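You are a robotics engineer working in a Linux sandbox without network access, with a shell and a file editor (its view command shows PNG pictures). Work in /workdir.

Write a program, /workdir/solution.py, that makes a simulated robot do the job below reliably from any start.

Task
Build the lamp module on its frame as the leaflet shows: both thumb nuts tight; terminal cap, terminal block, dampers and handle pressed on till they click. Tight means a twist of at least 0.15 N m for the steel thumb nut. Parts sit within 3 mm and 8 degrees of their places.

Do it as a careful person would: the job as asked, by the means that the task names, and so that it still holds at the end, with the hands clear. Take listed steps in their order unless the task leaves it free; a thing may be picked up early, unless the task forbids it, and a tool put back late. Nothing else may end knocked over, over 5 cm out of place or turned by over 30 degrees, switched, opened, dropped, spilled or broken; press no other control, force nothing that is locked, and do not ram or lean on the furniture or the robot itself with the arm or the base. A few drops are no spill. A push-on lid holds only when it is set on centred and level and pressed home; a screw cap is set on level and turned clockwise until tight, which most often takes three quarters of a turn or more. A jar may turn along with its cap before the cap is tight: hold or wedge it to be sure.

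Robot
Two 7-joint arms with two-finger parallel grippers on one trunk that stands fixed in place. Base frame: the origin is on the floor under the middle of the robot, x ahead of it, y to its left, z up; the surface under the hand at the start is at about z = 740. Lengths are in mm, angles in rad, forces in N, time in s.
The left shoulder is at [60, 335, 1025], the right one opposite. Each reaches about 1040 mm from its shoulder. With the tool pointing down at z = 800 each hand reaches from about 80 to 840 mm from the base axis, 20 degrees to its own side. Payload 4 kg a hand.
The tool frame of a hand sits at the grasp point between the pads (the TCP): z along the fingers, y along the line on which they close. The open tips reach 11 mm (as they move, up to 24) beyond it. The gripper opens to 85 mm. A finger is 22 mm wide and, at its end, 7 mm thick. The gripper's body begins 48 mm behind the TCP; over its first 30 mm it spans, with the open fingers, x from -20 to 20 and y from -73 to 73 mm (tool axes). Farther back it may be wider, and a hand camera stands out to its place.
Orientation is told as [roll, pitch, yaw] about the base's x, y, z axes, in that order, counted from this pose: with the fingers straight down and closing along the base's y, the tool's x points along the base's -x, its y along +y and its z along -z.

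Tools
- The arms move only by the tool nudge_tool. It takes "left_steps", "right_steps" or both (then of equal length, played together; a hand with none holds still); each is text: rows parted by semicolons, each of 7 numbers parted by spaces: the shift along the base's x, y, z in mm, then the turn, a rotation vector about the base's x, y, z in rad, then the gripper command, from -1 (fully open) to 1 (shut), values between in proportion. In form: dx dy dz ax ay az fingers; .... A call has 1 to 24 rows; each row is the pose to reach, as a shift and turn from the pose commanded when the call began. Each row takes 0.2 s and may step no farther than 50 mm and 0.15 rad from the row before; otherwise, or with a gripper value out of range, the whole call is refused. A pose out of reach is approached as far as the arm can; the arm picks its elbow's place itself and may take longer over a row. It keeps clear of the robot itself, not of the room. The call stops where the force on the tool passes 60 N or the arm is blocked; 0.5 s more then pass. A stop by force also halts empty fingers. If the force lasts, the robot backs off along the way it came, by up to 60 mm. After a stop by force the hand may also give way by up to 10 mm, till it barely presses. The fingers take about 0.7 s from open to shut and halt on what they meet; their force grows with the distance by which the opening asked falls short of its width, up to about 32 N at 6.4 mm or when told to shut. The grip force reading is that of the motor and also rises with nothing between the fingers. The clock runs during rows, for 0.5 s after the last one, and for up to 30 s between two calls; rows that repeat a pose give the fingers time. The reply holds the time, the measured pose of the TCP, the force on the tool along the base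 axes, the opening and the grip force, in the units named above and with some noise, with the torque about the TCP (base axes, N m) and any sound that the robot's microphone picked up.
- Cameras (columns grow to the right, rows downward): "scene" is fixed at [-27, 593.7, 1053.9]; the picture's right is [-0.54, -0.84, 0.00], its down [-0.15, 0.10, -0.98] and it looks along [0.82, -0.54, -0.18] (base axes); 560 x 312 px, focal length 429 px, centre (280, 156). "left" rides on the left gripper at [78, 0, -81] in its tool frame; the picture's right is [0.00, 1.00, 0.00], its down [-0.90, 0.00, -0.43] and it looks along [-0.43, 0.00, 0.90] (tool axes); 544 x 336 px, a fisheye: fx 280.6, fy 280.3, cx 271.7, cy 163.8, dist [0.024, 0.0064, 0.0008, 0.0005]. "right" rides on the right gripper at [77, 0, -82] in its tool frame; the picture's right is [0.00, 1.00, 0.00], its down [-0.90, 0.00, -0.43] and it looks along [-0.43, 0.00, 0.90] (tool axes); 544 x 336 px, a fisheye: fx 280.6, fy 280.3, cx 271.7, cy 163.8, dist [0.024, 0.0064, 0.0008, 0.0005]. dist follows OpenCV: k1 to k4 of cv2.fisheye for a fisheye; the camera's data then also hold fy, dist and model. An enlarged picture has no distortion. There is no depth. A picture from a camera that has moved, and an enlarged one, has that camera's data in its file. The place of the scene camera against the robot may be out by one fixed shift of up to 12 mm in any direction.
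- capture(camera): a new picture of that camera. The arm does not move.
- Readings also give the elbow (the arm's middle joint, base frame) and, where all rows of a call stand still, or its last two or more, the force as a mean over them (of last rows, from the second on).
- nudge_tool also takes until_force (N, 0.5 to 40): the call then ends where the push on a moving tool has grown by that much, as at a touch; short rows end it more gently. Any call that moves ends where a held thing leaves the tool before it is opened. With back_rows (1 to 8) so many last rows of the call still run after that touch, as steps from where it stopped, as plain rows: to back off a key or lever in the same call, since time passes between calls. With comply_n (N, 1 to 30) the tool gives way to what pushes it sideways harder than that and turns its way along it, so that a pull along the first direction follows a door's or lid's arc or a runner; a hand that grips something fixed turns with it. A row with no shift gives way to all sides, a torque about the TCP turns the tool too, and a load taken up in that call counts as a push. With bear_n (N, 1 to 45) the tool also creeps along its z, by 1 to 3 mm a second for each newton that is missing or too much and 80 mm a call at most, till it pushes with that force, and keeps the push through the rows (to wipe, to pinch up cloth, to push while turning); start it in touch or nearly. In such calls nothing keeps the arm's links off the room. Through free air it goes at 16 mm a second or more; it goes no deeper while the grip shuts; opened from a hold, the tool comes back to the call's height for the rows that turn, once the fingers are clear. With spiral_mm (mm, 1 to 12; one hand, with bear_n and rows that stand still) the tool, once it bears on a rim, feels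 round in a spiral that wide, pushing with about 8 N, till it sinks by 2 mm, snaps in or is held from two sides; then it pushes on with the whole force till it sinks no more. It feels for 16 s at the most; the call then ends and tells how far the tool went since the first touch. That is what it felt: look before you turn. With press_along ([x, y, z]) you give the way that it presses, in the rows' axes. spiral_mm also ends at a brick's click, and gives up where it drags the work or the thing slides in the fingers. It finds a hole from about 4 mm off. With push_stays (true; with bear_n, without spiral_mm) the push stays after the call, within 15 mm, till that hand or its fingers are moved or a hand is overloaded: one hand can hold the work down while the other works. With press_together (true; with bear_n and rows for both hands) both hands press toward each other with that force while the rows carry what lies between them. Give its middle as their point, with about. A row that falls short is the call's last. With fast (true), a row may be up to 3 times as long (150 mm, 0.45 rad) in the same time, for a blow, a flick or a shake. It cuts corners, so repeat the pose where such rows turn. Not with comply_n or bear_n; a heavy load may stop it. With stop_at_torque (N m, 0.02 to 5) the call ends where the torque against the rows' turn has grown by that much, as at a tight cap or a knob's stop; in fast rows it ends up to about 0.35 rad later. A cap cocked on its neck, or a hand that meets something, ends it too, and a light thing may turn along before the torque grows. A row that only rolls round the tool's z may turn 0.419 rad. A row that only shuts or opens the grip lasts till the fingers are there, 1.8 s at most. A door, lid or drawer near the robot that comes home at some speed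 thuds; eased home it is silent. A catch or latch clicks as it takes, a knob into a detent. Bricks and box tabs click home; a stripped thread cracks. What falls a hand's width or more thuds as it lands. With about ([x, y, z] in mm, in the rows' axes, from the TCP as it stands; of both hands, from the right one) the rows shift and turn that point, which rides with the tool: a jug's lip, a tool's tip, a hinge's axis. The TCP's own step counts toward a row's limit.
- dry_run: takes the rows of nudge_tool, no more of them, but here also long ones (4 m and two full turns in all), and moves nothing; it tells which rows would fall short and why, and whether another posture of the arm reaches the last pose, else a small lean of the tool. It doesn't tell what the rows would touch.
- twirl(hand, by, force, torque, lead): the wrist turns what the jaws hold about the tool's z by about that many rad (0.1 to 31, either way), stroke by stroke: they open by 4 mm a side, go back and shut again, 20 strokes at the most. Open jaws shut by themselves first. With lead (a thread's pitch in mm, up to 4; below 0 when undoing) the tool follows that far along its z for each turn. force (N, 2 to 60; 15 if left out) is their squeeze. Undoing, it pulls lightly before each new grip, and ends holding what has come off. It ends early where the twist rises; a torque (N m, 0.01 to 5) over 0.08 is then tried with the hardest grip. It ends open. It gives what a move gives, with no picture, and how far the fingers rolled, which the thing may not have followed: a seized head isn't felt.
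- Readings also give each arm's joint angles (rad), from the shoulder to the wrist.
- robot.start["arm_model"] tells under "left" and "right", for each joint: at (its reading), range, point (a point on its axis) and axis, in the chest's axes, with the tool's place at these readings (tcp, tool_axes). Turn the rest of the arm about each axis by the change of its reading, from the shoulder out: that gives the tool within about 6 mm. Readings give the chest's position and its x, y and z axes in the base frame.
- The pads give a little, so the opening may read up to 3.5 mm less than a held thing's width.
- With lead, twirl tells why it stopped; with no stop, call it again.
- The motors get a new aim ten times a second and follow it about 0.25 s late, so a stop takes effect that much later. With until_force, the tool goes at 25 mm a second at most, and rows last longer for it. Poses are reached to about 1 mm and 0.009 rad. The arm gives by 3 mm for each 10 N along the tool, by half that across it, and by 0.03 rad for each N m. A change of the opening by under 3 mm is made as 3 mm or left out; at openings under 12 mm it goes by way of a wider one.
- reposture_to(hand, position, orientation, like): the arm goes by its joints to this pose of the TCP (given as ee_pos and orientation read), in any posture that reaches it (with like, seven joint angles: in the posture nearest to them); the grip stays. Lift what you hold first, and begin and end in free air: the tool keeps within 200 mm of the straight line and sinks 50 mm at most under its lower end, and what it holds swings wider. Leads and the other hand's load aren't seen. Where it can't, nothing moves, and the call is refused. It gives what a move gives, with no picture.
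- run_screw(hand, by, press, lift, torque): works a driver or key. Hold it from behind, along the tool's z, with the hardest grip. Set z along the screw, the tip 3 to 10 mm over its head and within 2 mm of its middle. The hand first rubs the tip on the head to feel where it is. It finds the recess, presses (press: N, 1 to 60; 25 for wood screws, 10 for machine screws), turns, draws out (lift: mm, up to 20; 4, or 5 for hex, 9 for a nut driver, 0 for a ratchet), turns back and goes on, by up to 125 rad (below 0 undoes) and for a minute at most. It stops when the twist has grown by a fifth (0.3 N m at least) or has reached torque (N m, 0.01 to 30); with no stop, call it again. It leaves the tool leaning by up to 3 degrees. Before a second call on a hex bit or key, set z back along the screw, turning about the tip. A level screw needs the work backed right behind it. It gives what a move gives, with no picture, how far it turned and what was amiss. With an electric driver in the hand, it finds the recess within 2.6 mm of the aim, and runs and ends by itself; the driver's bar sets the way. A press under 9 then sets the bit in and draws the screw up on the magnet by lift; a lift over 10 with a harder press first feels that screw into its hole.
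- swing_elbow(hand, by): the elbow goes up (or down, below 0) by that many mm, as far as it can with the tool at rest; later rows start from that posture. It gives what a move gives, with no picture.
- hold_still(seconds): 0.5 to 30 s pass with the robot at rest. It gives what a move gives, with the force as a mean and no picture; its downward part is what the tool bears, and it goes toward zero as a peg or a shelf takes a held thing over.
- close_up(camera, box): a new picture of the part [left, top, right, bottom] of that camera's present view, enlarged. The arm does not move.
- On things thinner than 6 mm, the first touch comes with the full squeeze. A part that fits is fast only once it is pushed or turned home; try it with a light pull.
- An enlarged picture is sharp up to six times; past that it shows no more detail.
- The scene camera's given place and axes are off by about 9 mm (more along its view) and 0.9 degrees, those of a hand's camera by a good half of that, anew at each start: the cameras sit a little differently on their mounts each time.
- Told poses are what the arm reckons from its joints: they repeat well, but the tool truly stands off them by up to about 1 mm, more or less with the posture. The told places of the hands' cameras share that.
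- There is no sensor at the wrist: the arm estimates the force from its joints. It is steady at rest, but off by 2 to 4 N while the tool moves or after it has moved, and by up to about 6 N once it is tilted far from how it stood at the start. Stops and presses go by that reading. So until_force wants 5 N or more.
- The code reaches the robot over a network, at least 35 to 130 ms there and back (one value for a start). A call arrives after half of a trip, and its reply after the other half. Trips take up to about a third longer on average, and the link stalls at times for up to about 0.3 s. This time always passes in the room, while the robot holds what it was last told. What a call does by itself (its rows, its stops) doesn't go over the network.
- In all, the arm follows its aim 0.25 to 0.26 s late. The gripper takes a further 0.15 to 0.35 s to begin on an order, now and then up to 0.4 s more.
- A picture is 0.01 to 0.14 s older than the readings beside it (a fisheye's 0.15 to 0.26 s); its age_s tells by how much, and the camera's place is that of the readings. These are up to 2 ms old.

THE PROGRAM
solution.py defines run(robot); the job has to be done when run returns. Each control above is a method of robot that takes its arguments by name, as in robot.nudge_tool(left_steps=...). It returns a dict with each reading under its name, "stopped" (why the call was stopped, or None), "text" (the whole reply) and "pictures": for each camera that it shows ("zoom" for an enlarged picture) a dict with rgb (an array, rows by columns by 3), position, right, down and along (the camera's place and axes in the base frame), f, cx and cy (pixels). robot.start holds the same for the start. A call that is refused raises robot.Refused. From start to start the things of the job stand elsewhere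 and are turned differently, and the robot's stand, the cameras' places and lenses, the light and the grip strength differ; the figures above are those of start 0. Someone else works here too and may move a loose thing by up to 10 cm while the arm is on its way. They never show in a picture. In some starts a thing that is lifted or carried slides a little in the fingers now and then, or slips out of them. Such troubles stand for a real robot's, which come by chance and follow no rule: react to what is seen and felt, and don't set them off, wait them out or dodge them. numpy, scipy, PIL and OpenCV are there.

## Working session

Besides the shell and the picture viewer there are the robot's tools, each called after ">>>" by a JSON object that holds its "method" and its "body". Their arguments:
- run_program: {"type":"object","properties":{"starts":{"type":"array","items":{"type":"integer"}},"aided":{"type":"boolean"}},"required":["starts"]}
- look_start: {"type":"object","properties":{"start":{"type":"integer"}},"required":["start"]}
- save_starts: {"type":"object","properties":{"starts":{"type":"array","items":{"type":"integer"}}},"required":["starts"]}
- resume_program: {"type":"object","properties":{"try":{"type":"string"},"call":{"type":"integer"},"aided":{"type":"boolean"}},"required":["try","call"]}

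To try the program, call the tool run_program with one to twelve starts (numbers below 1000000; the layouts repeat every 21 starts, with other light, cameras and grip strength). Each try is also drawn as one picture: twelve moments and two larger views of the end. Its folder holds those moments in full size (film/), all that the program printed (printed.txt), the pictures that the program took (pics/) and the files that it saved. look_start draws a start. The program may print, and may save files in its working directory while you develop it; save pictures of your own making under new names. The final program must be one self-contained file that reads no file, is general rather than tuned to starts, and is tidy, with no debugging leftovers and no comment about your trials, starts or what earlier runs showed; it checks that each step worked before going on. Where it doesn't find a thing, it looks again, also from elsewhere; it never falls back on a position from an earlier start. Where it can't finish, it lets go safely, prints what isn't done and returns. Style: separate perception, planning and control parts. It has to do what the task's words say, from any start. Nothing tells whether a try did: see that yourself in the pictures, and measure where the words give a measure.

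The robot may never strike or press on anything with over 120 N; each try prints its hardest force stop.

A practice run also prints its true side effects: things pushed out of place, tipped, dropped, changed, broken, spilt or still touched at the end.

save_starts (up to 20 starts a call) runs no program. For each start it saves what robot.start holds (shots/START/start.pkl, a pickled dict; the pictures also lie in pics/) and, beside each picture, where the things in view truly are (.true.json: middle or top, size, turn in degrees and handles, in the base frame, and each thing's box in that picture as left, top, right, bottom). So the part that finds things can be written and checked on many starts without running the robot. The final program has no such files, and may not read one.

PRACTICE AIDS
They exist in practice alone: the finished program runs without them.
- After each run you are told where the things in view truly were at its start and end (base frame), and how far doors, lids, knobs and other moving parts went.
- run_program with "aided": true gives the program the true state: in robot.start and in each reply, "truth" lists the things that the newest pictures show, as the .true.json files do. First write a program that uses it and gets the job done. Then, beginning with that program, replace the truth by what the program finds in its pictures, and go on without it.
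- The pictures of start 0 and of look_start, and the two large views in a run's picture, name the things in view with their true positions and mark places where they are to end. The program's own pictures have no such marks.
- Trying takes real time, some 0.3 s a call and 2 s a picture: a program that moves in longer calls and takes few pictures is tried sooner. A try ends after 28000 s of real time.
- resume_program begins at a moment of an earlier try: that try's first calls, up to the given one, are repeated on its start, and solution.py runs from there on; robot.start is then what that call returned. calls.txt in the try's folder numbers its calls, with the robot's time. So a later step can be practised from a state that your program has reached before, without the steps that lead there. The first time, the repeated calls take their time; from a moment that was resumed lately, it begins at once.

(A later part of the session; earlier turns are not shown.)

```bash
cd /workdir && cat src/f_plan.py
```

```text
# ======================================================================================================
# Planning: reach, clearance and the choice of a grasp
# ======================================================================================================

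SIDES = {"left": 1, "right": -1}
WRIST_LENGTH = 309.5        # from the wrist joint to the TCP
WRIST_REACH = 722.0         # from the shoulder, with the elbow still a little bent
YAW_RANGE = 2.3             # either way from the middle of the last joint's range
MOST_TILT = 0.99            # of the tool from the vertical


def wrist_offset(side, tools):
    return tools[..., :3, 3] - WRIST_LENGTH * tools[..., :3, 2] - [60, 335 * SIDES[side], 1025]


def middle_yaw(side, tools):
    offset = wrist_offset(side, tools)
    return 2.75 * SIDES[side] + np.arctan2(offset[..., 1], offset[..., 0])


def wrist_roll(side, tools):
    """How far the last joint stands from the middle of its range."""
    return wrap(yaw_of(tools @ DOWN) - middle_yaw(side, tools))


def within_reach(side, tools, reach=WRIST_REACH):
    """Leans tool poses about their TCP until the arm reaches them.  Returns them with the angles that took."""
    tools, total = np.array(tools).reshape(-1, 4, 4), 0.0
    for _ in range(3):
        offset = wrist_offset(side, tools)
        distance = np.linalg.norm(offset, axis=1, keepdims=True)
        axis = np.cross(tools[:, :3, 2], offset / distance)
        turn = axis / ((axis ** 2).sum(1, keepdims=True) + 1e-3) * np.maximum(distance - reach, 0) / WRIST_LENGTH
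        tools[:, :3, :3] = Rotation.from_rotvec(turn).as_matrix() @ tools[:, :3, :3]
        total = total + np.linalg.norm(turn, axis=1)
    return tools, total


def posture_costs(side, tools, most_lean):
    """The nearest poses that the arm reaches, and how awkward each is; infinite where it can't be done."""
    distance = np.linalg.norm(wrist_offset(side, tools), axis=-1).ravel()
    reached, lean = within_reach(side, tools)
    offset, roll = wrist_offset(side, reached), np.abs(wrist_roll(side, reached))
    outward = (reached[:, :2, 2] * offset[:, :2]).sum(1) / np.linalg.norm(offset[:, :2], axis=1)
    cost = (np.clip(distance - 690, 0, 32) / 35) ** 2 + (lean / 0.04) ** 2 + (np.maximum(roll - 1.5, 0) / 1.2) ** 2
    tilt = tilt_of(reached @ DOWN)
    cost += (np.maximum(tilt - 0.65, 0) / 0.2) ** 2
    cost[(lean > most_lean) | (roll > YAW_RANGE) | (outward < -0.4) | (tilt > MOST_TILT)] = np.inf
    return reached.reshape(tools.shape), cost.reshape(tools.shape[:-2])


def wire_points(points, spacing):
    """Points along all edges of a convex solid."""
    corners = ConvexHull(points).simplices
    pairs = np.unique(np.sort(np.vstack([corners[:, :2], corners[:, 1:], corners[:, ::2]]), axis=1), axis=0)
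    return np.vstack([np.linspace(a, b, int(norm(b - a) / spacing) + 2) for a, b in points[pairs]])


@functools.lru_cache(maxsize=64)
def hand_cloud(*gaps):
    """Points that outline the hand at each of these openings, in tool axes."""
    clouds = [wire_points(solid, spacing) for gap in gaps for s in BOTH
              for solid, spacing in zip(finger_solids(gap, s, corner=0), (2.5, 2.5, 4, 6))]
    cloud = np.vstack(clouds + [wire_points(solid, 9) for solid in HAND_BODY])
    return cloud[np.unique((cloud / 1.5).round(), axis=0, return_index=True)[1]]


class Relief:
    """The heights of all that stands round a site, grown by several margins."""

    CELL, HALF = 0.5, 160
    MARGINS = ((0.5, 0.5), (1.5, 1.2), (3.0, 1.8), (6.0, 2.4))      # sideways and upward
    COSTS = (0.0, 0.4, 1.5, 4.0, np.inf)                            # by the number of margins broken

    def __init__(self, spot, obstacles):
        self.corner = spot[:2] - self.HALF
        heights = np.full((int(2 * self.HALF / self.CELL),) * 2, TABLE, np.float32)
        for shape, place in obstacles:
            for body, planes in zip(shape.bodies, shape.planes):
                self._raise(heights, apply(place, body), planes @ inverse(place))
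        sizes = [2 * int(side / self.CELL) + 1 for side, _ in self.MARGINS]
        self.levels = np.dstack([cv2.dilate(heights, cv2.getStructuringElement(cv2.MORPH_ELLIPSE, (size, size))) + up
                                 for size, (_, up) in zip(sizes, self.MARGINS)])

    def _cells(self, points):
        return np.clip(((points[:, :2] - self.corner) / self.CELL).round().astype(int), 0, int(2 * self.HALF / self.CELL) - 1)

    def _raise(self, heights, points, planes):
        cells = self._cells(points)
        window = np.s_[cells[:, 0].min():cells[:, 0].max() + 1, cells[:, 1].min():cells[:, 1].max() + 1]
        spots = np.moveaxis(np.mgrid[window], 0, -1) * self.CELL + self.corner
        slant = np.where(np.abs(planes[:, 2]) < 1e-6, 1e-6, planes[:, 2])
        crossing = -(spots @ planes[:, :2].T + planes[:, 3]) / slant
        top, bottom = crossing[..., slant > 0].min(-1), crossing[..., slant < 0].max(-1)
        heights[window] = np.maximum(heights[window], np.where(top > bottom, top, -np.inf))

    def rise_needed(self, points):
        """How far the points have to go up to keep each of the margins."""
        cells = self._cells(points)
        return (self.levels[cells[:, 0], cells[:, 1]] - points[:, 2:]).max(0)

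    def cost(self, tool, cloud):
        return self.COSTS[int((self.rise_needed(apply(tool, cloud)) > 0).sum())]


@dataclasses.dataclass
class Grasp:
    """Where the tool stands on a part.  A width of zero is a touch with the shut finger tips."""
    part_tool: np.ndarray
    width: float
    cost: float

    @property
    def open_gap(self):
        return min(max(self.width + 10, 14), 85)

    @property
    def release_gap(self):
        return max(self.width + 5.4, 13) if self.width else 0


def pad_contacts(faces, lean, tips, pad_half):
    """For finger tips at these places on the faces: the area that a pad covers, and how far off its middle that lies."""
    along = np.arange(-faces.half_length, faces.half_length + 0.1)
    spots = np.array(list(itertools.product(along, [0], np.arange(faces.low + 0.25, faces.high, 0.5))))
    on_pad = (spots - tips[:, None]) @ (pose(turn=(0, lean, 0)) @ DOWN)[:3, :3]
    covered = (np.abs(on_pad[..., 0]) < pad_half) & (on_pad[..., 2] < -0.5) & (on_pad[..., 2] > -36)
    count = covered.sum(1) + 1e-9
    off_centre = np.abs(covered @ spots[:, 0]) + 0.6 * np.abs((covered * on_pad[..., 0]).sum(1))
    return count * 0.5 * max(1, 8 / len(along)), off_centre / count


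def grasp_at(faces, lean, tip, cost):
    return Grasp(faces.place @ pose(tip, (0, lean, 0)) @ DOWN @ pose((0, 0, -tip_depth(faces.width))), faces.width, cost)


@functools.lru_cache(maxsize=None)
def grasps_of(kind, most_lean=0.65):
    """The grasps that put enough of the pads on the part.  Central, upright ones that the camera sees from above are best."""
    found = []
    for faces, lean in itertools.product(kind.faces, grid((most_lean, 0.09))[:, 0]):
        offsets = [0.0] if kind is NUT else grid((faces.half_length + 6, 2 if faces.half_length < 12 else 4))[:, 0]
        tips = np.array(list(itertools.product(offsets, [0], np.arange(faces.high - 3, max(faces.low - 3, faces.high - 19), -1.5))))
        areas, off_centre = pad_contacts(faces, lean, tips, 8.5 if faces.half_length else 6.5)
        costs = 90 / areas + (off_centre / (10 if kind.fastening == "loose" else 5)) ** 2
        costs += 2 * (lean != 0) + (lean / 0.2) ** 2 if kind is NUT else (lean / 0.55) ** 2 + 0.6 * (0.66 - lean) ** 2
        usable = (areas >= 35) & (tips[:, 2] - 11 * abs(np.sin(lean)) >= faces.floor)
        found += [grasp_at(faces, lean, tip, cost) for tip, cost in zip(tips[usable], costs[usable])]
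    return found


def regrasps(faces, ends):
    """Grasps from any side, by a corner of the pads if need be, that stay off the bench top at these poses of the part."""
    ends = np.array(ends) @ faces.place
    tips = grid((faces.half_length + 9, 1), (0, 1), (faces.high / 2 + 6, 1)) + (0, 0, faces.high / 2)
    for lean in np.arange(72) * np.pi / 36:
        if tilt_of(ends @ pose(turn=(0, lean, 0))).max() > MOST_TILT:
            continue
        corners = apply(pose(turn=(0, lean, 0)), box(-11, 11, -faces.width / 2 - 6.6, faces.width / 2 + 6.6, 0, 37))
        room = np.min([apply(end, tips)[:, 2] + (corners @ end[2, :3]).min() for end in ends], 0) - TABLE
        areas, off_centre = pad_contacts(faces, lean, tips, 10.5)
        costs = 40 / areas + (off_centre / 12) ** 2 + 1 / np.maximum(room, 0.5) + 8 * (ends[:, 2, 1] ** 2).sum()
        costs[(areas < 6) | (room < 0.55)] = np.inf
        for _ in range(12):
            best = costs.argmin()
            if costs[best] < np.inf:
                yield grasp_at(faces, lean, tips[best], costs[best])
            costs[np.linalg.norm(tips - tips[best], axis=1) < 3] = np.inf


def touch(spot, lean, cost):
    """Shut finger tips that lean by so much and bear on a spot with their lowest edge."""
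    return Grasp(pose(spot, (0, lean, 0)) @ DOWN @ pose((11 * np.sign(lean), 0, -tip_depth(0))), 0.0, cost)


@dataclasses.dataclass
class Site:
    """Where a grasp has to work: the poses that the part may have there, and what stands round it."""
    places: np.ndarray
    relief: Relief
    is_pick: bool = False
    extra_costs: np.ndarray = 0.0
    sweep: tuple = (0.0,)           # the part is turned through these angles there
    other_hand: cKDTree = None

    def options(self, side, grasps):
        """Tool poses by grasp, place and angle of the sweep; costs by grasp and place."""
        places = self.places[:, None] @ np.array([upright(0, 0, 0, angle) for angle in self.sweep])
        tools = places[None] @ np.array([grasp.part_tool for grasp in grasps])[:, None, None]
        tools, costs = posture_costs(side, tools, 0.14 if self.is_pick else 0.03)
        return tools, costs.max(2) + self.extra_costs

    def crowding(self, tool, cloud):
        cost = self.relief.cost(tool, cloud)
        if self.other_hand is not None and cost < np.inf:
            room = self.other_hand.query(apply(tool, cloud[::5]), distance_upper_bound=50)[0].min()
            cost += (max(50 - room, 0) / 15) ** 2 if room > 20 else np.inf
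        return cost

    def best(self, grasp, tools, costs, bound):
        """The cheapest of one grasp's options once clearance is counted: (cost, number)."""
        cloud = hand_cloud(grasp.width, grasp.open_gap if self.is_pick else grasp.release_gap)
        best = (np.inf, 0)
        for number in np.argsort(costs):
            if costs[number] >= min(bound, best[0]):
                break
            best = min(best, (costs[number] + max(self.crowding(tool, cloud) for tool in tools[number]), number))
        return best


@dataclasses.dataclass
class Plan:
    side: str
    grasp: Grasp
    places: list        # the part's pose at each site
    cost: float

    @property
    def tool(self):
        """The tool's pose at the first site."""
        return within_reach(self.side, self.places[0] @ self.grasp.part_tool)[0][0]


def plan_grasp(grasps, sites, sides=tuple(SIDES)):
    """The best hand and grasp that work at all the sites, or None."""
    plan, bound = None, 40.0
    options = {side: [site.options(side, grasps) for site in sites] for side in sides}
    least = [(grasp.cost + sum(costs[k].min() for _, costs in options[side]), side, k)
             for side in sides for k, grasp in enumerate(grasps)]
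    for cost, side, k in sorted(least):
        if cost >= bound:
            break
        places = []
        for site, (tools, costs) in reversed(list(zip(sites, options[side]))):
            cost -= costs[k].min()
            site_cost, number = site.best(grasps[k], tools[k], costs[k], bound - cost)
            cost += site_cost
            places.insert(0, site.places[number])
            if cost >= bound:
                break
        else:
            plan, bound = Plan(side, grasps[k], places, cost), cost
    return plan


# ======================================================================================================
# Planning: the moves of the job
# ======================================================================================================

HANDY_FRAME = (660, 50, -1.68)      # place and yaw at which both hands reach all of the frame
MOST_SHIFT, MOST_TURN = 36.0, 0.33  # so far the frame may be drawn from where it stood
STROKES = ((0.7, -0.7), (0.7, -0.1), (0.1, -0.7))     # from where to where a nut may be turned with one grip
ALL_ROUND = np.array([upright(0, 0, 0, k * np.pi / 12) for k in range(24)])
HOLDING_SPOTS = [(-68, 0, FLOOR), (-75, 0, FLOOR), (76, -7.15, 16), (76, -32.85, 16)]


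def relief_round(bench, spot, without=None):
    return Relief(spot, bench.solids(spot, without))


def plan_lookout(side, mount, spot, distance=330):
    """A tool pose from which the camera looks down on a spot of the bench, past the fingers."""
    sight = apply(mount, distance * np.array([0, -np.sin(0.27), np.cos(0.27)]))
    for lean in np.arange(0.2, 0.8, 0.05):
        tool = pose(turn=(0, -lean, 0)) @ upright(0, 0, 0, np.pi) @ DOWN
        tool[:3, 3] = (*spot, TABLE) - apply(tool, sight)
        if norm(wrist_offset(side, tool)) < 690:
            break
    return tool


def plan_side_views(mounts, spot):
    """Hands with their poses for slanting looks at a spot, from up to four sides."""
    turns = np.array([pose(turn=(0, -lean, 0)) @ way @ DOWN for lean in (0, 0.2, 0.4, 0.6) for way in ALL_ROUND])
    options = []
    for (side, mount), bearing, slant in itertools.product(mounts.items(), np.arange(24) * np.pi / 12, (0.75, 0.6, 0.45)):
        sight = -(TABLE + 205 - spot[2]) * np.array([np.tan(slant) * np.cos(bearing), np.tan(slant) * np.sin(bearing), 1])
        tools = turns.copy()
        tools[:, :3, 3] = spot - sight - turns[:, :3, :3] @ mount[:3, 3]
        across, down, along = (sight @ (tools @ mount)[:, :3, :3]).T
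        costs = posture_costs(side, tools, 0.0)[1] + (across / along) ** 2 + tilt_of(tools @ DOWN) + 12 * (0.75 - slant)
        costs[(np.abs(across) > 0.7 * along) | (np.abs(down / along + 0.2) > 0.2) | (tools[:, 2, 3] < TABLE + 118)] = np.inf
        options.append((costs.min() + (spot[1] * SIDES[side] < -100), bearing, side, tools[costs.argmin()]))
    chosen = []
    for cost, bearing, side, tool in sorted(options, key=lambda option: option[0]):
        if cost < np.inf and all(abs(wrap(bearing - other[1])) > 1.2 for other in chosen):
            chosen.append((side, bearing, tool))
    return [(side, tool) for side, _, tool in sorted(chosen[:4], key=lambda view: view[:2])]


def footprint(thing, spacing=5):
    corners = cv2.convexHull(thing.points[:, :2].astype(np.float32))[:, 0]
    return np.vstack([np.linspace(a, b, int(norm(b - a) / spacing) + 2) for a, b in zip(corners, np.roll(corners, 1, 0))])


def plan_frame_place(bench):
    """Where to draw the frame so that the hands reach it well, clear of the other things; None if it may stay."""
    start, yaw = bench.frame.place[:2, 3], yaw_of(bench.frame.place)
    outline = apply(inverse(bench.frame.place), np.insert(footprint(bench.frame), 2, TABLE, 1))
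    others = cKDTree(np.vstack([footprint(thing) for thing in bench.loose + [bench.holder] if thing]))

    def cost(change):
        x, y, heading = *(start + change[:2]), yaw + change[2]
        room = min(others.query(apply(upright(*(start + share * change[:2]), 0, yaw + share * change[2]), outline)[:, :2])[0].min()
                   for share in (0.35, 0.7, 1))
        unhandy = (max(x - HANDY_FRAME[0], 0) / 25) ** 2 + ((y - HANDY_FRAME[1]) / 40) ** 2
        unhandy += (wrap(heading - HANDY_FRAME[2], np.pi) / 0.22) ** 2
        return unhandy + (max(30 - room, 0) / 8) ** 2 + 100 * (room < 8) + norm(change[:2]) / 60 + abs(change[2])

    changes = [change for change in grid((MOST_SHIFT, 7), (MOST_SHIFT, 7), (MOST_TURN, 0.11)) if norm(change[:2]) <= MOST_SHIFT]
    best = min(changes, key=cost)
    return upright(*(start + best[:2]), TABLE, yaw + best[2]) if cost(best) < cost(np.zeros(3)) - 1.0 else None


def seat_site(bench, kind, goal, without=None):
    """The ways in which a part may be let go in its seat; the plate also a little above it."""
    drops = (0, 2, 4, 6) if kind is PLATE else (0,)
    return Site(np.array([raised(goal @ way, drop) for drop in drops for way in kind.turns]),
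                relief_round(bench, goal[:3, 3], without), extra_costs=0.3 * np.repeat(drops, kind.ways))


def pick_site(bench, thing):
    return Site(thing.ways, relief_round(bench, thing.middle, thing), is_pick=True)


def plan_transfer(bench, thing, goal):
    """Hand and grasp that take a thing from where it is to the goal, or None."""
    return plan_grasp(grasps_of(thing.kind), [pick_site(bench, thing), seat_site(bench, thing.kind, goal, thing)])


def plan_setting_in(bench, side, load, grasp, goal):
    """Which way round, and how far above its seat, a part is let go that lies so in the hand; None if that grasp won't do."""
    return plan_grasp([Grasp(inverse(load.place), grasp.width, 0.0)], [seat_site(bench, load.kind, goal)], [side])


def free_spots(bench, near, without=None, count=3):
    """Spots on the bench top with room for a hand round them, the handiest first."""
    spots = grid((120, 15), (330, 15)) + (640, 40)
    others = cKDTree(np.vstack([footprint(thing) for thing in bench.things() if thing is not without]))
    room = others.query(spots)[0]
    frame_outline = footprint(bench.frame).astype(np.float32)
    on_frame = np.array([cv2.pointPolygonTest(frame_outline, tuple(spot), False) >= 0 for spot in spots])
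    costs = np.linalg.norm(spots - near[:2], axis=1) + 8 * np.maximum(85 - room, 0) + np.maximum(spots[:, 0] - 620, 0) + 1e4 * on_frame
    return spots[np.argsort(costs)[:count]]


def plan_putting_down(bench, side, held, load, width):
    """Where to put down the part in hand: standing if that can be done, else tipped as it is."""
    tipped = pose(turn=turn_of(held.place))
    for attitude, spot in itertools.product((np.eye(4), tipped), free_spots(bench, held.middle)):
        places = upright(*spot, TABLE - held.kind.lowest(attitude)) @ ALL_ROUND @ attitude
        plan = plan_grasp([Grasp(inverse(load.place), width, 0.0)], [Site(places, relief_round(bench, spot))], [side])
        if plan:
            return plan.places[0]
    return upright(*free_spots(bench, held.middle)[0], TABLE - held.kind.lowest(tipped)) @ tipped


def plan_relaying(bench, thing):
    """A move to a free spot that stands a part up; failing that, one that lays it handier for the next.  None if there is neither."""
    kind, pick = thing.kind, pick_site(bench, thing)
    spot = free_spots(bench, thing.middle, thing)[0]
    relief = relief_round(bench, spot, thing)
    for tips in ([STANDING], [tip for tip in kind.tips if tip != OVER]):
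        plans = []
        for tip in tips:
            laid = Thing(kind, upright(*spot, TABLE) @ kind.lying(tip))
            grasps = [grasp for faces in kind.faces for ends in itertools.product(thing.ways[:4], laid.ways[:4])
                      for grasp in regrasps(faces, ends)]
            places = np.array([upright(*spot, 0) @ way @ upright(*-spot, 0) @ place for way in ALL_ROUND for place in laid.ways[:4]])
            away = 1 + places[:, 0, 2]      # with its top toward the robot it is easiest to stand up
            plans += [plan_grasp(grasps, [pick, Site(places, relief, extra_costs=4 * away)])] if grasps else []
        if any(plans):
            return min(filter(None, plans), key=lambda plan: plan.cost)
    return None


def plan_press(bench, thing, goal, sides=tuple(SIDES)):
    """Where shut finger tips press on the top of a part, once that is down in its seat."""
    top = thing.kind.height
    touches = [touch((x, y, top), 0.0, (x / 7) ** 2 + (y / 4) ** 2) for x, y in grid((8, 2), (4, 2))]
    touches += [touch((x, y, top), lean, 0.5 + (x / 2) ** 2 + (y / 4) ** 2 + (lean / 0.4) ** 2)
                for x, y, lean in grid((4, 1), (4, 2), (0.6, 0.1)) if lean]
    return plan_grasp(touches, [Site(upright(*thing.place[:2, 3], goal[2, 3]) @ ALL_ROUND, relief_round(bench, thing.middle, thing))], sides)


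def plan_turning(bench, nut):
    """The nearer hand's grasp on a nut (or None) and the longest stroke that it can make there."""
    frame = bench.frame.place
    side = "left" if nut.middle[1] > frame[1, 3] else "right"
    places = np.array([upright(*nut.place[:3, 3], yaw_of(frame) + turn) for turn in (0, np.pi)])
    relief = relief_round(bench, nut.middle, nut)
    for strokes in (STROKES[:1], STROKES[1:]):
        plans = [(plan_grasp(grasps_of(NUT), [Site(places, relief, sweep=(*stroke, 0))], [side]), stroke) for stroke in strokes]
        if any(plan for plan, _ in plans):
            return min(plans, key=lambda pair: pair[0].cost if pair[0] else np.inf)
    return None, None


def plan_holding(bench, turning, stroke):
    """Where the other hand holds down the frame's far end, clear of the hand that turns."""
    frame, cloud = bench.frame.place, hand_cloud(turning.grasp.release_gap)
    swept = np.vstack([apply(turning.places[0] @ upright(0, 0, 0, angle) @ turning.grasp.part_tool, cloud)
                       for angle in np.linspace(*stroke, 7)])
    spots = [spot for spot in HOLDING_SPOTS if spot[0] * (inverse(frame) @ turning.places[0])[0, 3] < 0]
    site = Site(np.array([frame @ pose(spot) @ way for spot in spots for way in ALL_ROUND]),
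                relief_round(bench, apply(frame, spots[0])), other_hand=cKDTree(swept))
    touches = [touch((0, 0, 3), lean, (lean / 0.6) ** 2) for lean in grid((0.8, 0.1))[:, 0]]
    return plan_grasp(touches, [site], [side for side in SIDES if side != turning.side])
```

```bash
cd /workdir && cat src/b_parts.py src/e_xmeasure.py
```

```text
# ======================================================================================================
# The parts and the leaflet's steps
# ======================================================================================================

@dataclasses.dataclass(frozen=True)
class Faces:
    """Two opposite faces by which a part may be gripped.  A round part has lines for faces."""
    heading: float              # the way in which the fingers close, in the part's axes
    width: float
    half_length: float
    low: float
    high: float
    floor: float = -np.inf      # the fingers stay above this height on the part
    middle: tuple = (0, 0)

    @property
    def place(self):
        """Axes in which the fingers close along y."""
        return upright(*self.middle, 0, self.heading - ALONG_Y)


@dataclasses.dataclass(frozen=True, eq=False)
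class Kind:
    name: str
    shape: Shape
    colours: tuple
    ways: int                   # so many turns about its upright axis fit the seat alike
    faces: tuple = ()
    entry: float = 0.0          # so high above its seat it first meets guides, pins or studs
    fastening: str = "loose"    # or "click", or "thread"
    sidestep: tuple = (0, 0)    # it comes down this far beside its seat, to pass its neighbours
    tips: tuple = ()            # the turns by which it may have tipped over
    bearing: int = None         # so many of its solids bear it then; the others are thin trim

    @property
    def is_round(self):
        return self.ways == ROUND

    @property
    def hold_above(self):
        """It isn't let go higher above its seat than this."""
        return min(self.entry / 2.5, 2.2) if self.fastening == "loose" else self.entry - 2.5

    @property
    def height(self):
        return self.shape.points[:, 2].max()

    @property
    def turns(self):
        return np.array([upright(0, 0, 0, k * 2 * np.pi / self.ways) for k in range(self.ways)])

    @property
    def centre(self):
        return np.array([0, 0, self.height / 2])

    def lying(self, tip):
        """Its pose when it is tipped so and lies on the plane z = 0, with its centre over the origin."""
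        turned = pose(turn=tip)
        return pose(-np.append(apply(turned, self.centre)[:2], self.lowest(turned))) @ turned

    def lowest(self, place):
        return apply(place, np.vstack(self.shape.bodies[:self.bearing]))[:, 2].min()


ROUND = 24
ALONG_X, ALONG_Y = 0.0, np.pi / 2
PALE = ("grey", "cream", "lilac")
STANDING, ABOUT_X, ABOUT_Y, OVER = (0, 0, 0), (np.pi / 2, 0, 0), (0, np.pi / 2, 0), (0, np.pi, 0)

FRAME = Kind("frame", FRAME_SHAPE, ("black",), 1,
             tuple(Faces(s * ALONG_Y, 58.2, 4, 17, 25.5, 18, (-25, 0)) for s in BOTH))
HOLDER = Kind("parts holder", HOLDER_SHAPE, PALE, 2)
GLASS = Kind("front glass", GLASS_SHAPE, PALE, 4, (Faces(ALONG_Y, 32, 15, 1, 9),), 4, tips=(ABOUT_Y,))
LAMP = Kind("lamp", LAMP_SHAPE, PALE, 4, tuple(Faces(k * np.pi / 12, 18, 0, 32, 47, 33.5) for k in range(6)), 6)
SCREEN = Kind("vent screen", SCREEN_SHAPE, ("yellow",), 2,
              (Faces(ALONG_X, 40, 2, 1, 27), Faces(ALONG_Y, 6, 19, 1, 27)), 11, tips=(ABOUT_X, ABOUT_Y), bearing=1)
PLATE = Kind("clamp plate", PLATE_SHAPE, PALE, 2, (Faces(ALONG_Y, 58, 17, 0, 14),), 12.5)
NUT = Kind("thumb nut", NUT_SHAPE, PALE, ROUND, (Faces(ALONG_Y, 22.6, 0, 20, 30, 18),), 10, "thread",
           tips=((0, 1.39, 0), OVER))
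CAP = Kind("terminal cap", CAP_SHAPE, ("orange", "yellow"), ROUND, (Faces(ALONG_Y, 16, 0, 1, 15),), 8.5, "click",
           tips=(ABOUT_Y, OVER))
DUCT = Kind("air duct", DUCT_SHAPE, ("grey",), 2,
            (Faces(ALONG_X, 44, 5, 1, 31), Faces(ALONG_Y, 11, 21, 1, 31)), 10, sidestep=(3, 0),
            tips=(ABOUT_X, ABOUT_Y, OVER), bearing=1)
BLOCK = Kind("terminal block", BLOCK_SHAPE, ("cream", "yellow"), 2,
             (Faces(ALONG_X, 15, 11, 1, 23), Faces(ALONG_Y, 24, 7, 1, 23)), 7, "click", tips=(ABOUT_X, ABOUT_Y, OVER))
CARD = Kind("hour counter card", CARD_SHAPE, ("green", "bench", "black", "yellow"), 2,
            (Faces(ALONG_X, 22, 2, 1, 27), Faces(ALONG_Y, 5.5, 10, 1, 27)), 10, tips=(ABOUT_X, ABOUT_Y, OVER), bearing=1)
DAMPER = Kind("damper", DAMPER_SHAPE, ("blue",), ROUND, (Faces(ALONG_Y, 15, 0, 1, 15),), 10, "click",
              sidestep=(-3, 0), tips=(ABOUT_Y, OVER))
HANDLE = Kind("handle", HANDLE_SHAPE, ("red",), 2,
              (Faces(ALONG_X, 12, 21, 29, 38), Faces(ALONG_Y, 46, 4, 30, 37)), 10, "click", tips=(ABOUT_X, ABOUT_Y, OVER))

# The kind of part and its seat in the frame's axes, in the leaflet's order.
STEPS = [(GLASS, upright(0, 0, FLOOR)),
         (LAMP, upright(0, 0, 20)),
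         *[(SCREEN, upright(0, s * 35.5, FLOOR)) for s in BOTH],
         (PLATE, upright(0, 0, 25.7)),
         *[(NUT, upright(x, y, 28.3)) for x, y in STUDS],
         (CAP, upright(0, 0, 68)),
         (DUCT, upright(56, 0, FLOOR, np.pi / 2)),
         (BLOCK, upright(76, 20, FLOOR)),
         (CARD, upright(76, -20, FLOOR, np.pi / 2)),
         *[(DAMPER, upright(-54, s * 31, FLOOR)) for s in BOTH],
         (HANDLE, upright(-70, 0, FLOOR))]

# Where the flat parts wait, in the holder's axes.
SLOTS = [(kind, upright(x, 0, 8, np.pi / 2)) for kind, x in ((SCREEN, -55), (SCREEN, -20), (DUCT, 18), (CARD, 55))]


@dataclasses.dataclass(eq=False)
class Thing:
    kind: Kind
    place: np.ndarray

    @property
    def points(self):
        return apply(self.place, self.kind.shape.points)

    @property
    def middle(self):
        return (self.points.min(0) + self.points.max(0)) / 2

    @property
    def solid(self):
        return self.kind.shape, self.place

    @property
    def ways(self):
        """Its poses that are alike; of a round part that lies on its side, only those with a level y axis."""
        return self.place @ self.kind.turns[::ROUND // 2 if self.kind.is_round and abs(self.place[2, 2]) < 0.9 else 1]

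    def error(self, goal):
        """How far it stands beside and above a pose, and by what angle it is turned from it."""
        offset = inverse(goal) @ self.place
        turn = tilt_of(offset) if self.kind.is_round else min(norm(turn_of(offset @ way)) for way in self.kind.turns)
        return norm(offset[:2, 3]), offset[2, 3], turn

    def has_entered(self, goal):
        """Whether it stands in the guides or on the pin of that seat."""
        beside, above, turn = self.error(goal)
        return beside < 2 and above < self.kind.entry - 2.5 and turn < 0.14

    def is_seated(self, goal):
        beside, above, turn = self.error(goal)
        return beside < 2 and above < 2.2 and turn < 0.08


# ======================================================================================================
# Perception: measuring from close by with the camera of an arm
# ======================================================================================================

class Eyes:
    """Takes enlarged pictures and corrects the poses in the bench's record by them."""

    def __init__(self, bench):
        self.bench = bench

    def _in_the_way(self, arm, thing):
        return self.bench.solids(thing.middle, thing, 130) + ([arm.held.solid] if arm.load and arm.load.kind is not FRAME else [])

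    def see_frame(self, arm):
        """Measures where the frame stands, and the first time with each arm, how high the bench top seems."""
        frame = self.bench.frame
        view = arm.look_at(frame.points, 5)
        guess = upright(*frame.place[:2, 3], TABLE, yaw_of(frame.place))
        for search in (plane_search(4.5, 0.04, 1.0, 0.01), plane_search(18, 0.2, 1.5, 0.02)):
            place, support = locate([view], FRAME_SHAPE, guess, [8, 8, 0.3 if arm.levelled else 2, 0.003, 0.003, 0.1],
                                    self._in_the_way(arm, frame), search, tries=3)
            if support > 0.48:
                break
        else:
            raise Trouble("the frame is not where it was")
        if not arm.levelled:
            arm.level(TABLE - place[2, 3])
            place[2, 3] = TABLE
        self.bench.place_frame(place)

    def see_thing(self, arm, thing, spread, search=None, margin=8):
        """Measures the pose of a part that is expected within `spread` of its recorded one."""
        view = arm.look_at(thing.points, margin)
        spread = np.array(spread) * [1, 1, 1, 1, 1, 1e-3 if thing.kind.is_round and tilt_of(thing.place) < 0.2 else 1]
        place, support = locate([view], thing.kind.shape, thing.place, spread, self._in_the_way(arm, thing), search, tries=3)
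        if support < 0.42:
            self.bench.doubt(thing)
            raise Trouble(f"the {thing.kind.name} is not where it was")
        thing.place = place

    def see_before_grip(self, arm, thing):
        if thing.kind is FRAME:
            return self.see_frame(arm)
        turn = 0 if thing.kind.is_round and tilt_of(thing.place) < 0.2 else 0.05
        return self.see_thing(arm, thing, [3, 3, 0.3, 0.003, 0.003, 0.06], plane_search(3, turn))

    def see_gripped(self, arm, thing, part_tool):
        """Measures a thing that the closing fingers have centred and squared between them."""
        if thing.kind is FRAME:
            return self.see_frame(arm)
        pads = pose((0, 0, tip_depth(arm.gap) - 5))
        off = inverse(arm.tool @ pads) @ thing.place @ part_tool @ pads
        thing.place = arm.tool @ pads @ pose(off[:3, 3] * (1, 0, 1), turn_of(off) * (0, 1, 0)) @ inverse(part_tool @ pads)
        return self.see_thing(arm, thing, [1.5, 1.5, 0.2, 0.02, 0.02, 0.05], margin=4)

    def see_load(self, arm, in_the_open):
        """Checks how the part lies between the fingers, in which it may have slid.  Among other things it may be hidden."""
        load = arm.load
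        view = arm.look_at(arm.held.points, 8)
        guess = view.tool @ load.place
        pads = upright(*apply(view.tool, (0, 0, tip_depth(arm.gap) - 5)), yaw_of(view.tool @ DOWN))
        slides = grid((0, 1), (0, 1), (6, 1), (0, 1), (0.3, 0.04), (0, 1)) - (0, 0, 4, 0, 0, 0)
        others = self.bench.solids(guess[:3, 3], reach=130)
        stayed = locate([view], load.kind.shape, guess, [0.5, 0.4, 0.15, 0.01, 0.015, 0.01], others, about=pads)
        slid = locate([view], load.kind.shape, guess, [0.3, 0.4, 5, 0.01, 0.2, 0.01], others, slides, pads, tries=3)
        place, support = slid if slid[1] > stayed[1] + 0.06 else stayed
        if support > 0.4:
            load.place = inverse(view.tool) @ place
        elif in_the_open:
            raise Trouble(f"the {load.kind.name} is not seen in the hand")

    def see_seat(self, arm, seat):
        """Where the seat of the part in the hand is now.  The cap's goes by the lamp, which has some play on the frame."""
        self.see_frame(arm)
        goal = self.bench.frame.place @ seat
        if arm.load.kind is not CAP:
            return goal
        mounted = self.bench.mounted()
        lamp = next(thing for thing in mounted if thing.kind is LAMP)
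        view = arm.look_at(apply(lamp.place, circle(0, 0, 40, 14)), 8)
        others = [thing.solid for thing in [*mounted, arm.held] if thing is not lamp]
        return locate([view], LAMP_SHAPE, lamp.place, [1, 1, 0.3, 0.005, 0.005, 1e-4], others)[0] @ inverse(lamp.place) @ goal

    def see_in_seat(self, arm, thing, seat, play=0.5):
        """Measures a part that was let go in its seat.  Returns the seat's pose."""
        height = thing.place[2, 3] - (self.bench.frame.place @ seat)[2, 3]
        self.see_frame(arm)
        goal = self.bench.frame.place @ seat
        thing.place = raised(goal, height)
        rises = np.outer(np.arange(-1, thing.kind.entry + 1) - height, [0, 0, 1, 0, 0, 0])
        self.see_thing(arm, thing, [play, play, 3, play / 25, play / 25, 0.02], rises, margin=6)
        return goal
```

```bash
cd /workdir && ls runs | tail -20; cat dev/ev.py dev/sum.py dev/calls.sh dev/log.sh; grep -n "did not close" runs/022_*/log.txt | head -20
```

```text
020_start45
020_start46
021_start48
021_start49
021_start51
021_start52
021_start54
021_start55
022_start57
022_start58
022_start59
022_start60
022_start61
022_start62
022_start63
022_start64
022_start65
022_start66
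022_start67
022_start68
# ev.py run [from to]: compact event list
import re,sys
L=open(f'/workdir/runs/{sys.argv[1]}/log.txt').read().split('\n'); a,b=(int(x) for x in (sys.argv[2:4] or (0,99999))); n=0; out=[]; miss=0
for l in L:
    m=re.search(r'#(\d+)',l)
    if m: n=int(m.group(1))
    if not a<=n<=b: continue
    s=l.strip()
    if s.startswith('MOUNT'): out.append('\nMOUNT#%d %s'%(n,re.search(r't=\d+ (.*?) \(',s).group(1)))
    elif s.startswith('DROP'): out.append('DROP#%d %s'%(n,s.split('share')[1]))
    elif s.startswith('!!'): out.append('!!#%d %s'%(n,s.split(' in ',1)[1][:70])) if 'purpose' not in s else 0
    elif s.startswith('stray'):
        r=s.split('s ',2)[2]
        if r=='None': out[-1:]=[out[-1]+'x'] if out[-1].endswith('x') else [out[-1],'x']
        else: out.append('found#%d%s'%(n,re.sub(r'array|np.float64|[() ]','',r)))
    elif s.startswith('RELAY'): out.append('RELAY#%d'%n)
    elif s.startswith('SET_DOWN'): out.append('setdown#%d'%n)
    elif s.startswith('GIVEN'): out.append('GIVENUP')
    elif s.startswith('Traceback'): out.append('CRASH')
print(' '.join(out))
# sum.py run... : one line per run
import re,sys,glob
import numpy as np
for run in sys.argv[1:]:
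  for d in sorted(glob.glob(f'/workdir/runs/{run}*/')):
    L=open(d+'log.txt').read().split('\n'); out=[]; cur=None; tries=0; name=''
    for i,l in enumerate(L):
        if l.startswith('MOUNT'): name=l.split(' (')[0].split()[-1][:4]; tries=0
        if l.startswith('  GRIP'): cur=None
        m=re.match(r'\s+load #(\d+) \((.*)\)',l)
        if m:
            v=np.array([float(x) for x in m.group(2).replace('|','').split()])
            if cur is not None:
                e=v-cur
                if abs(e[2])>.9 or abs(e[3])>.03 or abs(e[0])>.9: out.append('%s#%s slid[%.1f %.1f %.2f]'%(name,m.group(1),e[0],e[2],e[3]))
            cur=v
        if re.search(r"'until_force': 8",l):
            tries+=1
            if tries==2: out.append(f'{name}:RETRY'+l.split()[0])
            elif tries>2: out[-1]+='+'
        if l.startswith('    press'):
            f=[x for x in l.split()[1:]]; s=[x for x in f if '*' in x]
            out.append('p'+(s[0].split(',')[2][:-1] if s else 'NONE'))
        if l.startswith('!!'): out.append(f'!{name}{l.split()[2]}('+l.split(': ',1)[1].replace('the ','')[:38]+')')
        if l.startswith('Traceback'): out.append('CRASH')
    print(d.split('/')[-2][-2:],*out)
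#!/bin/bash
# calls.sh run from to
awk -v a=$2 -v b=$3 '{n=substr($1,2)+0; if(n>=a&&n<=b) print}' runs/$1/all.txt | sed -e 's/the commanded pose now lies[^"]*//' -e 's/stopped in row/row/' -e 's/the force on the tool changed by as much as was asked;/F/' -e 's/ nudge / /' -e "s/'until_force'/uf/" -e 's/ T=\[[^]]*\]//' | cut -c1-${4:-170}
#!/bin/bash
grep -v "fit@" runs/$1/log.txt | sed -e 's/the commanded pose now lies[^"]*//' -e 's/stopped in row/row/' -e 's/the force on the tool changed by as much as was asked;/F/' -e 's/ nudge / /' -e "s/'until_force'/uf/" -e 's/ T=\[[^]]*\]//' | cut -c1-${2:-200}
runs/022_start60/log.txt:166:!! TROUBLE #561 in grip: the fingers did not close on the front glass
runs/022_start66/log.txt:146:!! TROUBLE #430 in grip: the fingers did not close on the front glass
runs/022_start66/log.txt:162:!! TROUBLE #539 in grip: the fingers did not close on the front glass
```

```bash
cd /workdir && dev/log.sh 022_start60 220 | sed -n 1,200p | grep -v "seen\|stray\|INSPECT\|inspect" | cut -c1-230 | head -120
```

```text
  CALIBRATE #0 t=0
  CALIBRATE #2 t=6
  calibrate -> 0.90
  CALIBRATE #10 t=19
  calibrate -> 0.89
  CLEAR_HANDS #16 t=24
SURVEY #16 t=24
  DRAW_FRAME #52 t=69
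  GRIP #52 t=69 frame(656.57 29.58 740.00 | -0.000 -0.000 -1.298) plan[left w58.2 tip[-25.   0.  18.] lean0.00 c1.7]
    load #62 (24.58 0.31 37.65 | -0.000 0.002 0.009)
MOUNT #67 t=91 front glass (0.00 0.00 6.00 | 0.000 0.000 0.000)
  BRING #67 t=91 front glass (0.00 0.00 6.00 | 0.000 0.000 0.000)
  GRIP #67 t=91 front glass(614.89 190.87 739.74 | 0.000 0.000 0.622) plan[left w32 tip[0. 0. 6.] lean0.00 c2.8]
    load #77 (0.64 0.10 29.65 | 0.003 -0.000 -0.059)
  INSERT #77 t=104 left (0.00 0.00 6.00 | 0.000 0.000 0.000) (0.00 -0.00 6.00 | -0.000 0.000 3.142)
      #79 t=109.0 l {} pos=[657.0, 38.0, 869.8] yaw=1.532 F=[-0.7, -1.0, 0.6] gap=0.0 ['row 13 (left hand): the held thing left the tool; the commanded pose is now the measured one']
!! TROUBLE #79 in insert: the left hand was stopped: row 13 (left hand): the held thing left the tool; the commanded pose is now the measured one
  CLEAR_HANDS #79 t=109
SURVEY #81 t=111
MOUNT #197 t=264 front glass (0.00 0.00 6.00 | 0.000 0.000 0.000)
  BRING #197 t=264 front glass (0.00 0.00 6.00 | 0.000 0.000 0.000)
  GRIP #197 t=264 front glass(587.21 36.74 740.00 | 0.000 0.000 -2.303) plan[right w32 tip[-4.  0.  6.] lean0.09 c4.4]
    load #206 (-3.60 -0.06 30.22 | 0.091 0.005 0.113)
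  INSERT #206 t=280 right (0.00 0.00 6.00 | 0.000 0.000 0.000) (0.00 -0.00 6.00 | -0.000 0.000 0.000)
Traceback (most recent call last):
  File "solution.py", line 2237, in _st
    try: _step(self)
         ~~~~~^^^^^^
  File "solution.py", line 2097, in step
    self.mount(*self.steps[0])
    ~~~~~~~~~~^^^^^^^^^^^^^^^^
  File "solution.py", line 2170, in g
    try: r = f(self, *a, **k)
             ~^^^^^^^^^^^^^^^
  File "solution.py", line 2058, in mount
    arm, thing = self.bring(kind, seat)
                 ~~~~~~~~~~^^^^^^^^^^^^
  File "solution.py", line 2170, in g
    try: r = f(self, *a, **k)
             ~^^^^^^^^^^^^^^^
  File "solution.py", line 1994, in bring
    self.insert(arm, seat, aim)
    ~~~~~~~~~~~^^^^^^^^^^^^^^^^
  File "solution.py", line 2170, in g
    try: r = f(self, *a, **k)
             ~^^^^^^^^^^^^^^^
  File "solution.py", line 1951, in insert
    self.check_load(arm)
    ~~~~~~~~~~~~~~~^^^^^
  File "solution.py", line 1920, in check_load
    self.eyes.see_load(arm, in_the_open)
    ~~~~~~~~~~~~~~~~~~^^^^^^^^^^^^^^^^^^
  File "solution.py", line 2170, in g
    try: r = f(self, *a, **k)
             ~^^^^^^^^^^^^^^^
  File "solution.py", line 1132, in see_load
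    slid = locate([view], load.kind.shape, guess, [0.3, 0.4, 5, 0.01, 0.2, 0.01], others, slides, pads, tries=3)
TypeError: locate() takes from 4 to 6 positional arguments but 7 were given

  CLEAR_HANDS #210 t=286
  SET_DOWN #213 t=293 right
      #215 t=301.7 r {uf: 6} pos=[521.0, 114.7, 770.9] yaw=-3.141 F=[1.4, -1.1, 0.2] gap=32.1 ["row 22 (right hand): F "]
      #216 t=303.3 r {uf: 6} pos=[521.1, 114.8, 770.9] yaw=-3.141 F=[1.6, -0.8, -0.1] gap=32.1 ["row 5 (right hand): F "]
SURVEY #219 t=309
MOUNT #318 t=422 front glass (0.00 0.00 6.00 | 0.000 0.000 0.000)
  BRING #318 t=422 front glass (0.00 0.00 6.00 | 0.000 0.000 0.000)
  GRIP #318 t=422 front glass(520.40 114.62 740.00 | 0.000 0.000 -3.140) plan[left w32 tip[0. 0. 6.] lean0.00 c2.8]
    load #328 (0.63 0.21 29.37 | -0.003 -0.002 1.429)
  INSERT #328 t=440 left (0.00 0.00 6.00 | 0.000 0.000 0.000) (0.00 0.00 6.00 | 0.000 -0.000 3.142)
Traceback (most recent call last):
  File "solution.py", line 2237, in _st
    try: _step(self)
         ~~~~~^^^^^^
  File "solution.py", line 2097, in step
    self.mount(*self.steps[0])
    ~~~~~~~~~~^^^^^^^^^^^^^^^^
  File "solution.py", line 2170, in g
    try: r = f(self, *a, **k)
             ~^^^^^^^^^^^^^^^
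  File "solution.py", line 2058, in mount
    arm, thing = self.bring(kind, seat)
                 ~~~~~~~~~~^^^^^^^^^^^^
  File "solution.py", line 2170, in g
    try: r = f(self, *a, **k)
             ~^^^^^^^^^^^^^^^
  File "solution.py", line 1994, in bring
    self.insert(arm, seat, aim)
    ~~~~~~~~~~~^^^^^^^^^^^^^^^^
  File "solution.py", line 2170, in g
    try: r = f(self, *a, **k)
             ~^^^^^^^^^^^^^^^
  File "solution.py", line 1951, in insert
    self.check_load(arm)
    ~~~~~~~~~~~~~~~^^^^^
  File "solution.py", line 1920, in check_load
    self.eyes.see_load(arm, in_the_open)
    ~~~~~~~~~~~~~~~~~~^^^^^^^^^^^^^^^^^^
  File "solution.py", line 2170, in g
    try: r = f(self, *a, **k)
             ~^^^^^^^^^^^^^^^
  File "solution.py", line 1132, in see_load
    slid = locate([view], load.kind.shape, guess, [0.3, 0.4, 5, 0.01, 0.2, 0.01], others, slides, pads, tries=3)
TypeError: locate() takes from 4 to 6 positional arguments but 7 were given

  CLEAR_HANDS #332 t=448
  SET_DOWN #335 t=453 left
      #337 t=461.2 l {uf: 6} pos=[520.4, 115.6, 769.6] yaw=1.838 F=[-0.8, -2.4, 0.1] gap=32.1 ["row 21 (left hand): F "]
      #338 t=462.6 l {uf: 6} pos=[520.4, 115.6, 769.6] yaw=1.838 F=[-0.8, -2.0, -0.5] gap=32.1 ["row 4 (left hand): F "]
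SURVEY #341 t=468
MOUNT #440 t=583 front glass (0.00 0.00 6.00 | 0.000 0.000 0.000)
  BRING #440 t=583 front glass (0.00 0.00 6.00 | 0.000 0.000 0.000)
  GRIP #440 t=583 front glass(520.67 115.16 740.00 | 0.000 0.000 -2.875) plan[left w32 tip[0. 0. 6.] lean0.00 c2.8]
    load #450 (0.54 -0.09 29.56 | 0.000 -0.002 -2.982)
  INSERT #450 t=600 left (0.00 0.00 6.00 | 0.000 0.000 0.000) (0.00 0.00 6.00 | -0.000 -0.000 3.142)
      #452 t=604.6 l {} pos=[575.4, 83.2, 869.8] yaw=2.651 F=[-1.2, -2.4, 0.3] gap=0.0 ['heard: thud', 'row 13 (left hand): the held thing left the tool; the commanded pose is now the measured one']
!! TROUBLE #452 in insert: the left hand was stopped: row 13 (left hand): the held thing left the tool; the commanded pose is now the measured one
  CLEAR_HANDS #452 t=605
SURVEY #454 t=606
MOUNT #553 t=725 front glass (0.00 0.00 6.00 | 0.000 0.000 0.000)
  BRING #553 t=725 front glass (0.00 0.00 6.00 | 0.000 0.000 0.000)
```

```bash
cd /workdir && dev/calls.sh 022_start60 548 566 260; echo; dev/calls.sh 022_start66 418 434 260; echo;  dev/calls.sh 022_start66 528 542 260
```

```text
#548 t=718.7 r {} pos=[615.2, 14.2, 863.5] yaw=-2.096 F=[2.6, 0.0, 0.2] gap=62.9 []
#549 t=719.7 r hold_ {'seconds': 0.5} pos=[615.1, 14.2, 863.6] yaw=-2.096 F=[2.4, -0.3, 0.4] gap=62.9 []
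#551 t=724.3 r {} pos=[551.8, 219.9, 877.8] yaw=-0.53 F=[2.5, -0.8, -0.1] gap=62.9 []
#552 t=725.4 r hold_ {'seconds': 0.5} pos=[552.1, 219.6, 877.5] yaw=-0.532 F=[2.2, -0.9, -0.4] gap=62.9 []
#554 t=737.1 r {} pos=[469.8, -429.5, 931.1] yaw=-2.749 F=[2.2, -0.5, -1.2] gap=62.9 []
#555 t=738.4 l {} pos=[470.1, 429.9, 930.2] yaw=2.749 F=[-1.3, -0.2, 1.2] gap=42.4 []
#556 t=741.4 l {} pos=[519.2, 80.0, 809.6] yaw=-2.953 F=[-1.6, -0.5, 1.8] gap=42.4 []
#557 t=742.4 l hold_ {'seconds': 0.5} pos=[519.3, 80.2, 810.0] yaw=-2.953 F=[-1.9, -0.2, 1.4] gap=42.4 []
#559 t=743.6 l {} pos=[519.5, 80.1, 797.5] yaw=-2.943 F=[-1.0, -1.0, 1.0] gap=42.4 []
#560 t=745.6 l {uf: 10} pos=[519.9, 79.2, 769.7] yaw=-2.951 F=[-0.4, 0.6, 0.5] gap=42.4 []
#561 t=747.3 l {} pos=[521.0, 79.1, 773.6] yaw=-2.951 F=[-1.1, -0.4, 6.5] gap=0.0 []
#562 t=748.6 l {} pos=[519.6, 80.2, 782.3] yaw=-2.951 F=[-1.5, -1.1, 0.8] gap=0.0 ['row 4 (left hand): the held thing left the tool; the commanded pose is now the measured one']
#563 t=751.2 l {} pos=[520.3, 80.6, 875.4] yaw=-2.951 F=[-1.9, -1.5, 0.1] gap=0.0 []
#564 t=753.7 l {} pos=[469.1, 430.1, 930.4] yaw=2.751 F=[-1.2, -1.5, 0.5] gap=0.0 []

#418 t=572.0 l hold_ {'seconds': 0.5} pos=[587.1, -40.8, 880.4] yaw=0.531 F=[-1.0, -0.1, -0.6] gap=62.9 []
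#420 t=576.8 l {} pos=[645.1, 134.9, 864.6] yaw=2.092 F=[-0.7, 0.0, -0.4] gap=62.9 []
#421 t=577.9 l hold_ {'seconds': 0.5} pos=[645.1, 134.9, 864.8] yaw=2.091 F=[-0.7, -0.1, -0.5] gap=62.9 []
#423 t=585.5 l {} pos=[645.1, 134.8, 875.9] yaw=2.091 F=[0.2, -0.9, -0.4] gap=62.9 []
#424 t=587.0 l {} pos=[645.1, 134.7, 876.0] yaw=2.091 F=[0.2, -0.9, -0.5] gap=41.5 []
#425 t=590.8 l {} pos=[551.2, 100.5, 810.8] yaw=3.14 F=[0.6, -0.2, -0.2] gap=41.5 []
#426 t=591.9 l hold_ {'seconds': 0.5} pos=[551.4, 100.6, 811.2] yaw=3.14 F=[0.5, -0.1, -0.2] gap=41.5 []
#428 t=593.4 l {} pos=[551.4, 101.1, 797.1] yaw=3.14 F=[0.3, -0.1, -0.6] gap=41.5 []
#429 t=595.4 l {uf: 10} pos=[551.8, 100.8, 770.2] yaw=3.142 F=[0.9, 0.7, 0.5] gap=41.5 []
#430 t=597.0 l {} pos=[553.1, 101.6, 773.7] yaw=3.142 F=[0.8, 2.1, 6.1] gap=0.0 []
#431 t=598.1 l {} pos=[551.8, 100.7, 782.2] yaw=3.14 F=[0.0, 0.1, -1.0] gap=0.0 ['row 4 (left hand): the held thing left the tool; the commanded pose is now the measured one']
#432 t=600.7 l {} pos=[551.8, 100.6, 876.9] yaw=3.142 F=[0.4, -0.3, -0.2] gap=0.0 []
#433 t=603.3 l {} pos=[469.6, 430.3, 930.2] yaw=2.747 F=[1.1, -0.7, -0.6] gap=0.0 []
#434 t=605.3 r {} pos=[503.2, -206.1, 988.0] yaw=-3.136 F=[-0.9, -2.3, 0.5] gap=62.9 []

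#529 t=723.2 l {} pos=[645.8, 125.5, 864.8] yaw=2.088 F=[0.3, -0.4, -1.0] gap=63.5 []
#530 t=724.4 l hold_ {'seconds': 0.5} pos=[645.9, 125.5, 865.1] yaw=2.088 F=[0.4, -0.4, -1.0] gap=63.5 []
#532 t=731.8 l {} pos=[645.8, 125.6, 876.0] yaw=2.088 F=[2.3, -0.3, -0.3] gap=63.5 []
#533 t=733.0 l {} pos=[645.9, 125.6, 876.1] yaw=2.096 F=[1.8, -0.7, -0.7] gap=42.3 []
#534 t=736.8 l {} pos=[551.5, 91.6, 811.0] yaw=3.128 F=[0.3, -1.0, -0.6] gap=42.3 []
#535 t=738.0 l hold_ {'seconds': 0.5} pos=[551.6, 91.5, 811.0] yaw=3.128 F=[0.3, -1.0, -0.6] gap=42.3 []
#537 t=739.3 l {} pos=[552.2, 93.0, 797.8] yaw=3.137 F=[0.1, -0.6, -0.5] gap=42.3 []
#538 t=741.3 l {uf: 10} pos=[552.8, 92.2, 769.9] yaw=3.128 F=[0.5, 0.5, -0.4] gap=42.3 []
#539 t=742.9 l {} pos=[554.0, 92.0, 773.8] yaw=3.128 F=[1.3, 0.5, 5.5] gap=0.0 []
#540 t=744.0 l {} pos=[553.0, 91.4, 782.5] yaw=3.128 F=[1.0, -0.1, 0.8] gap=0.0 ['row 4 (left hand): the held thing left the tool; the commanded pose is now the measured one']
#541 t=746.6 l {} pos=[553.0, 91.6, 876.3] yaw=3.129 F=[0.6, -0.8, 0.4] gap=0.0 []
#542 t=749.2 l {} pos=[469.8, 430.4, 931.1] yaw=2.752 F=[-0.2, -0.3, -0.6] gap=0.0 []
```

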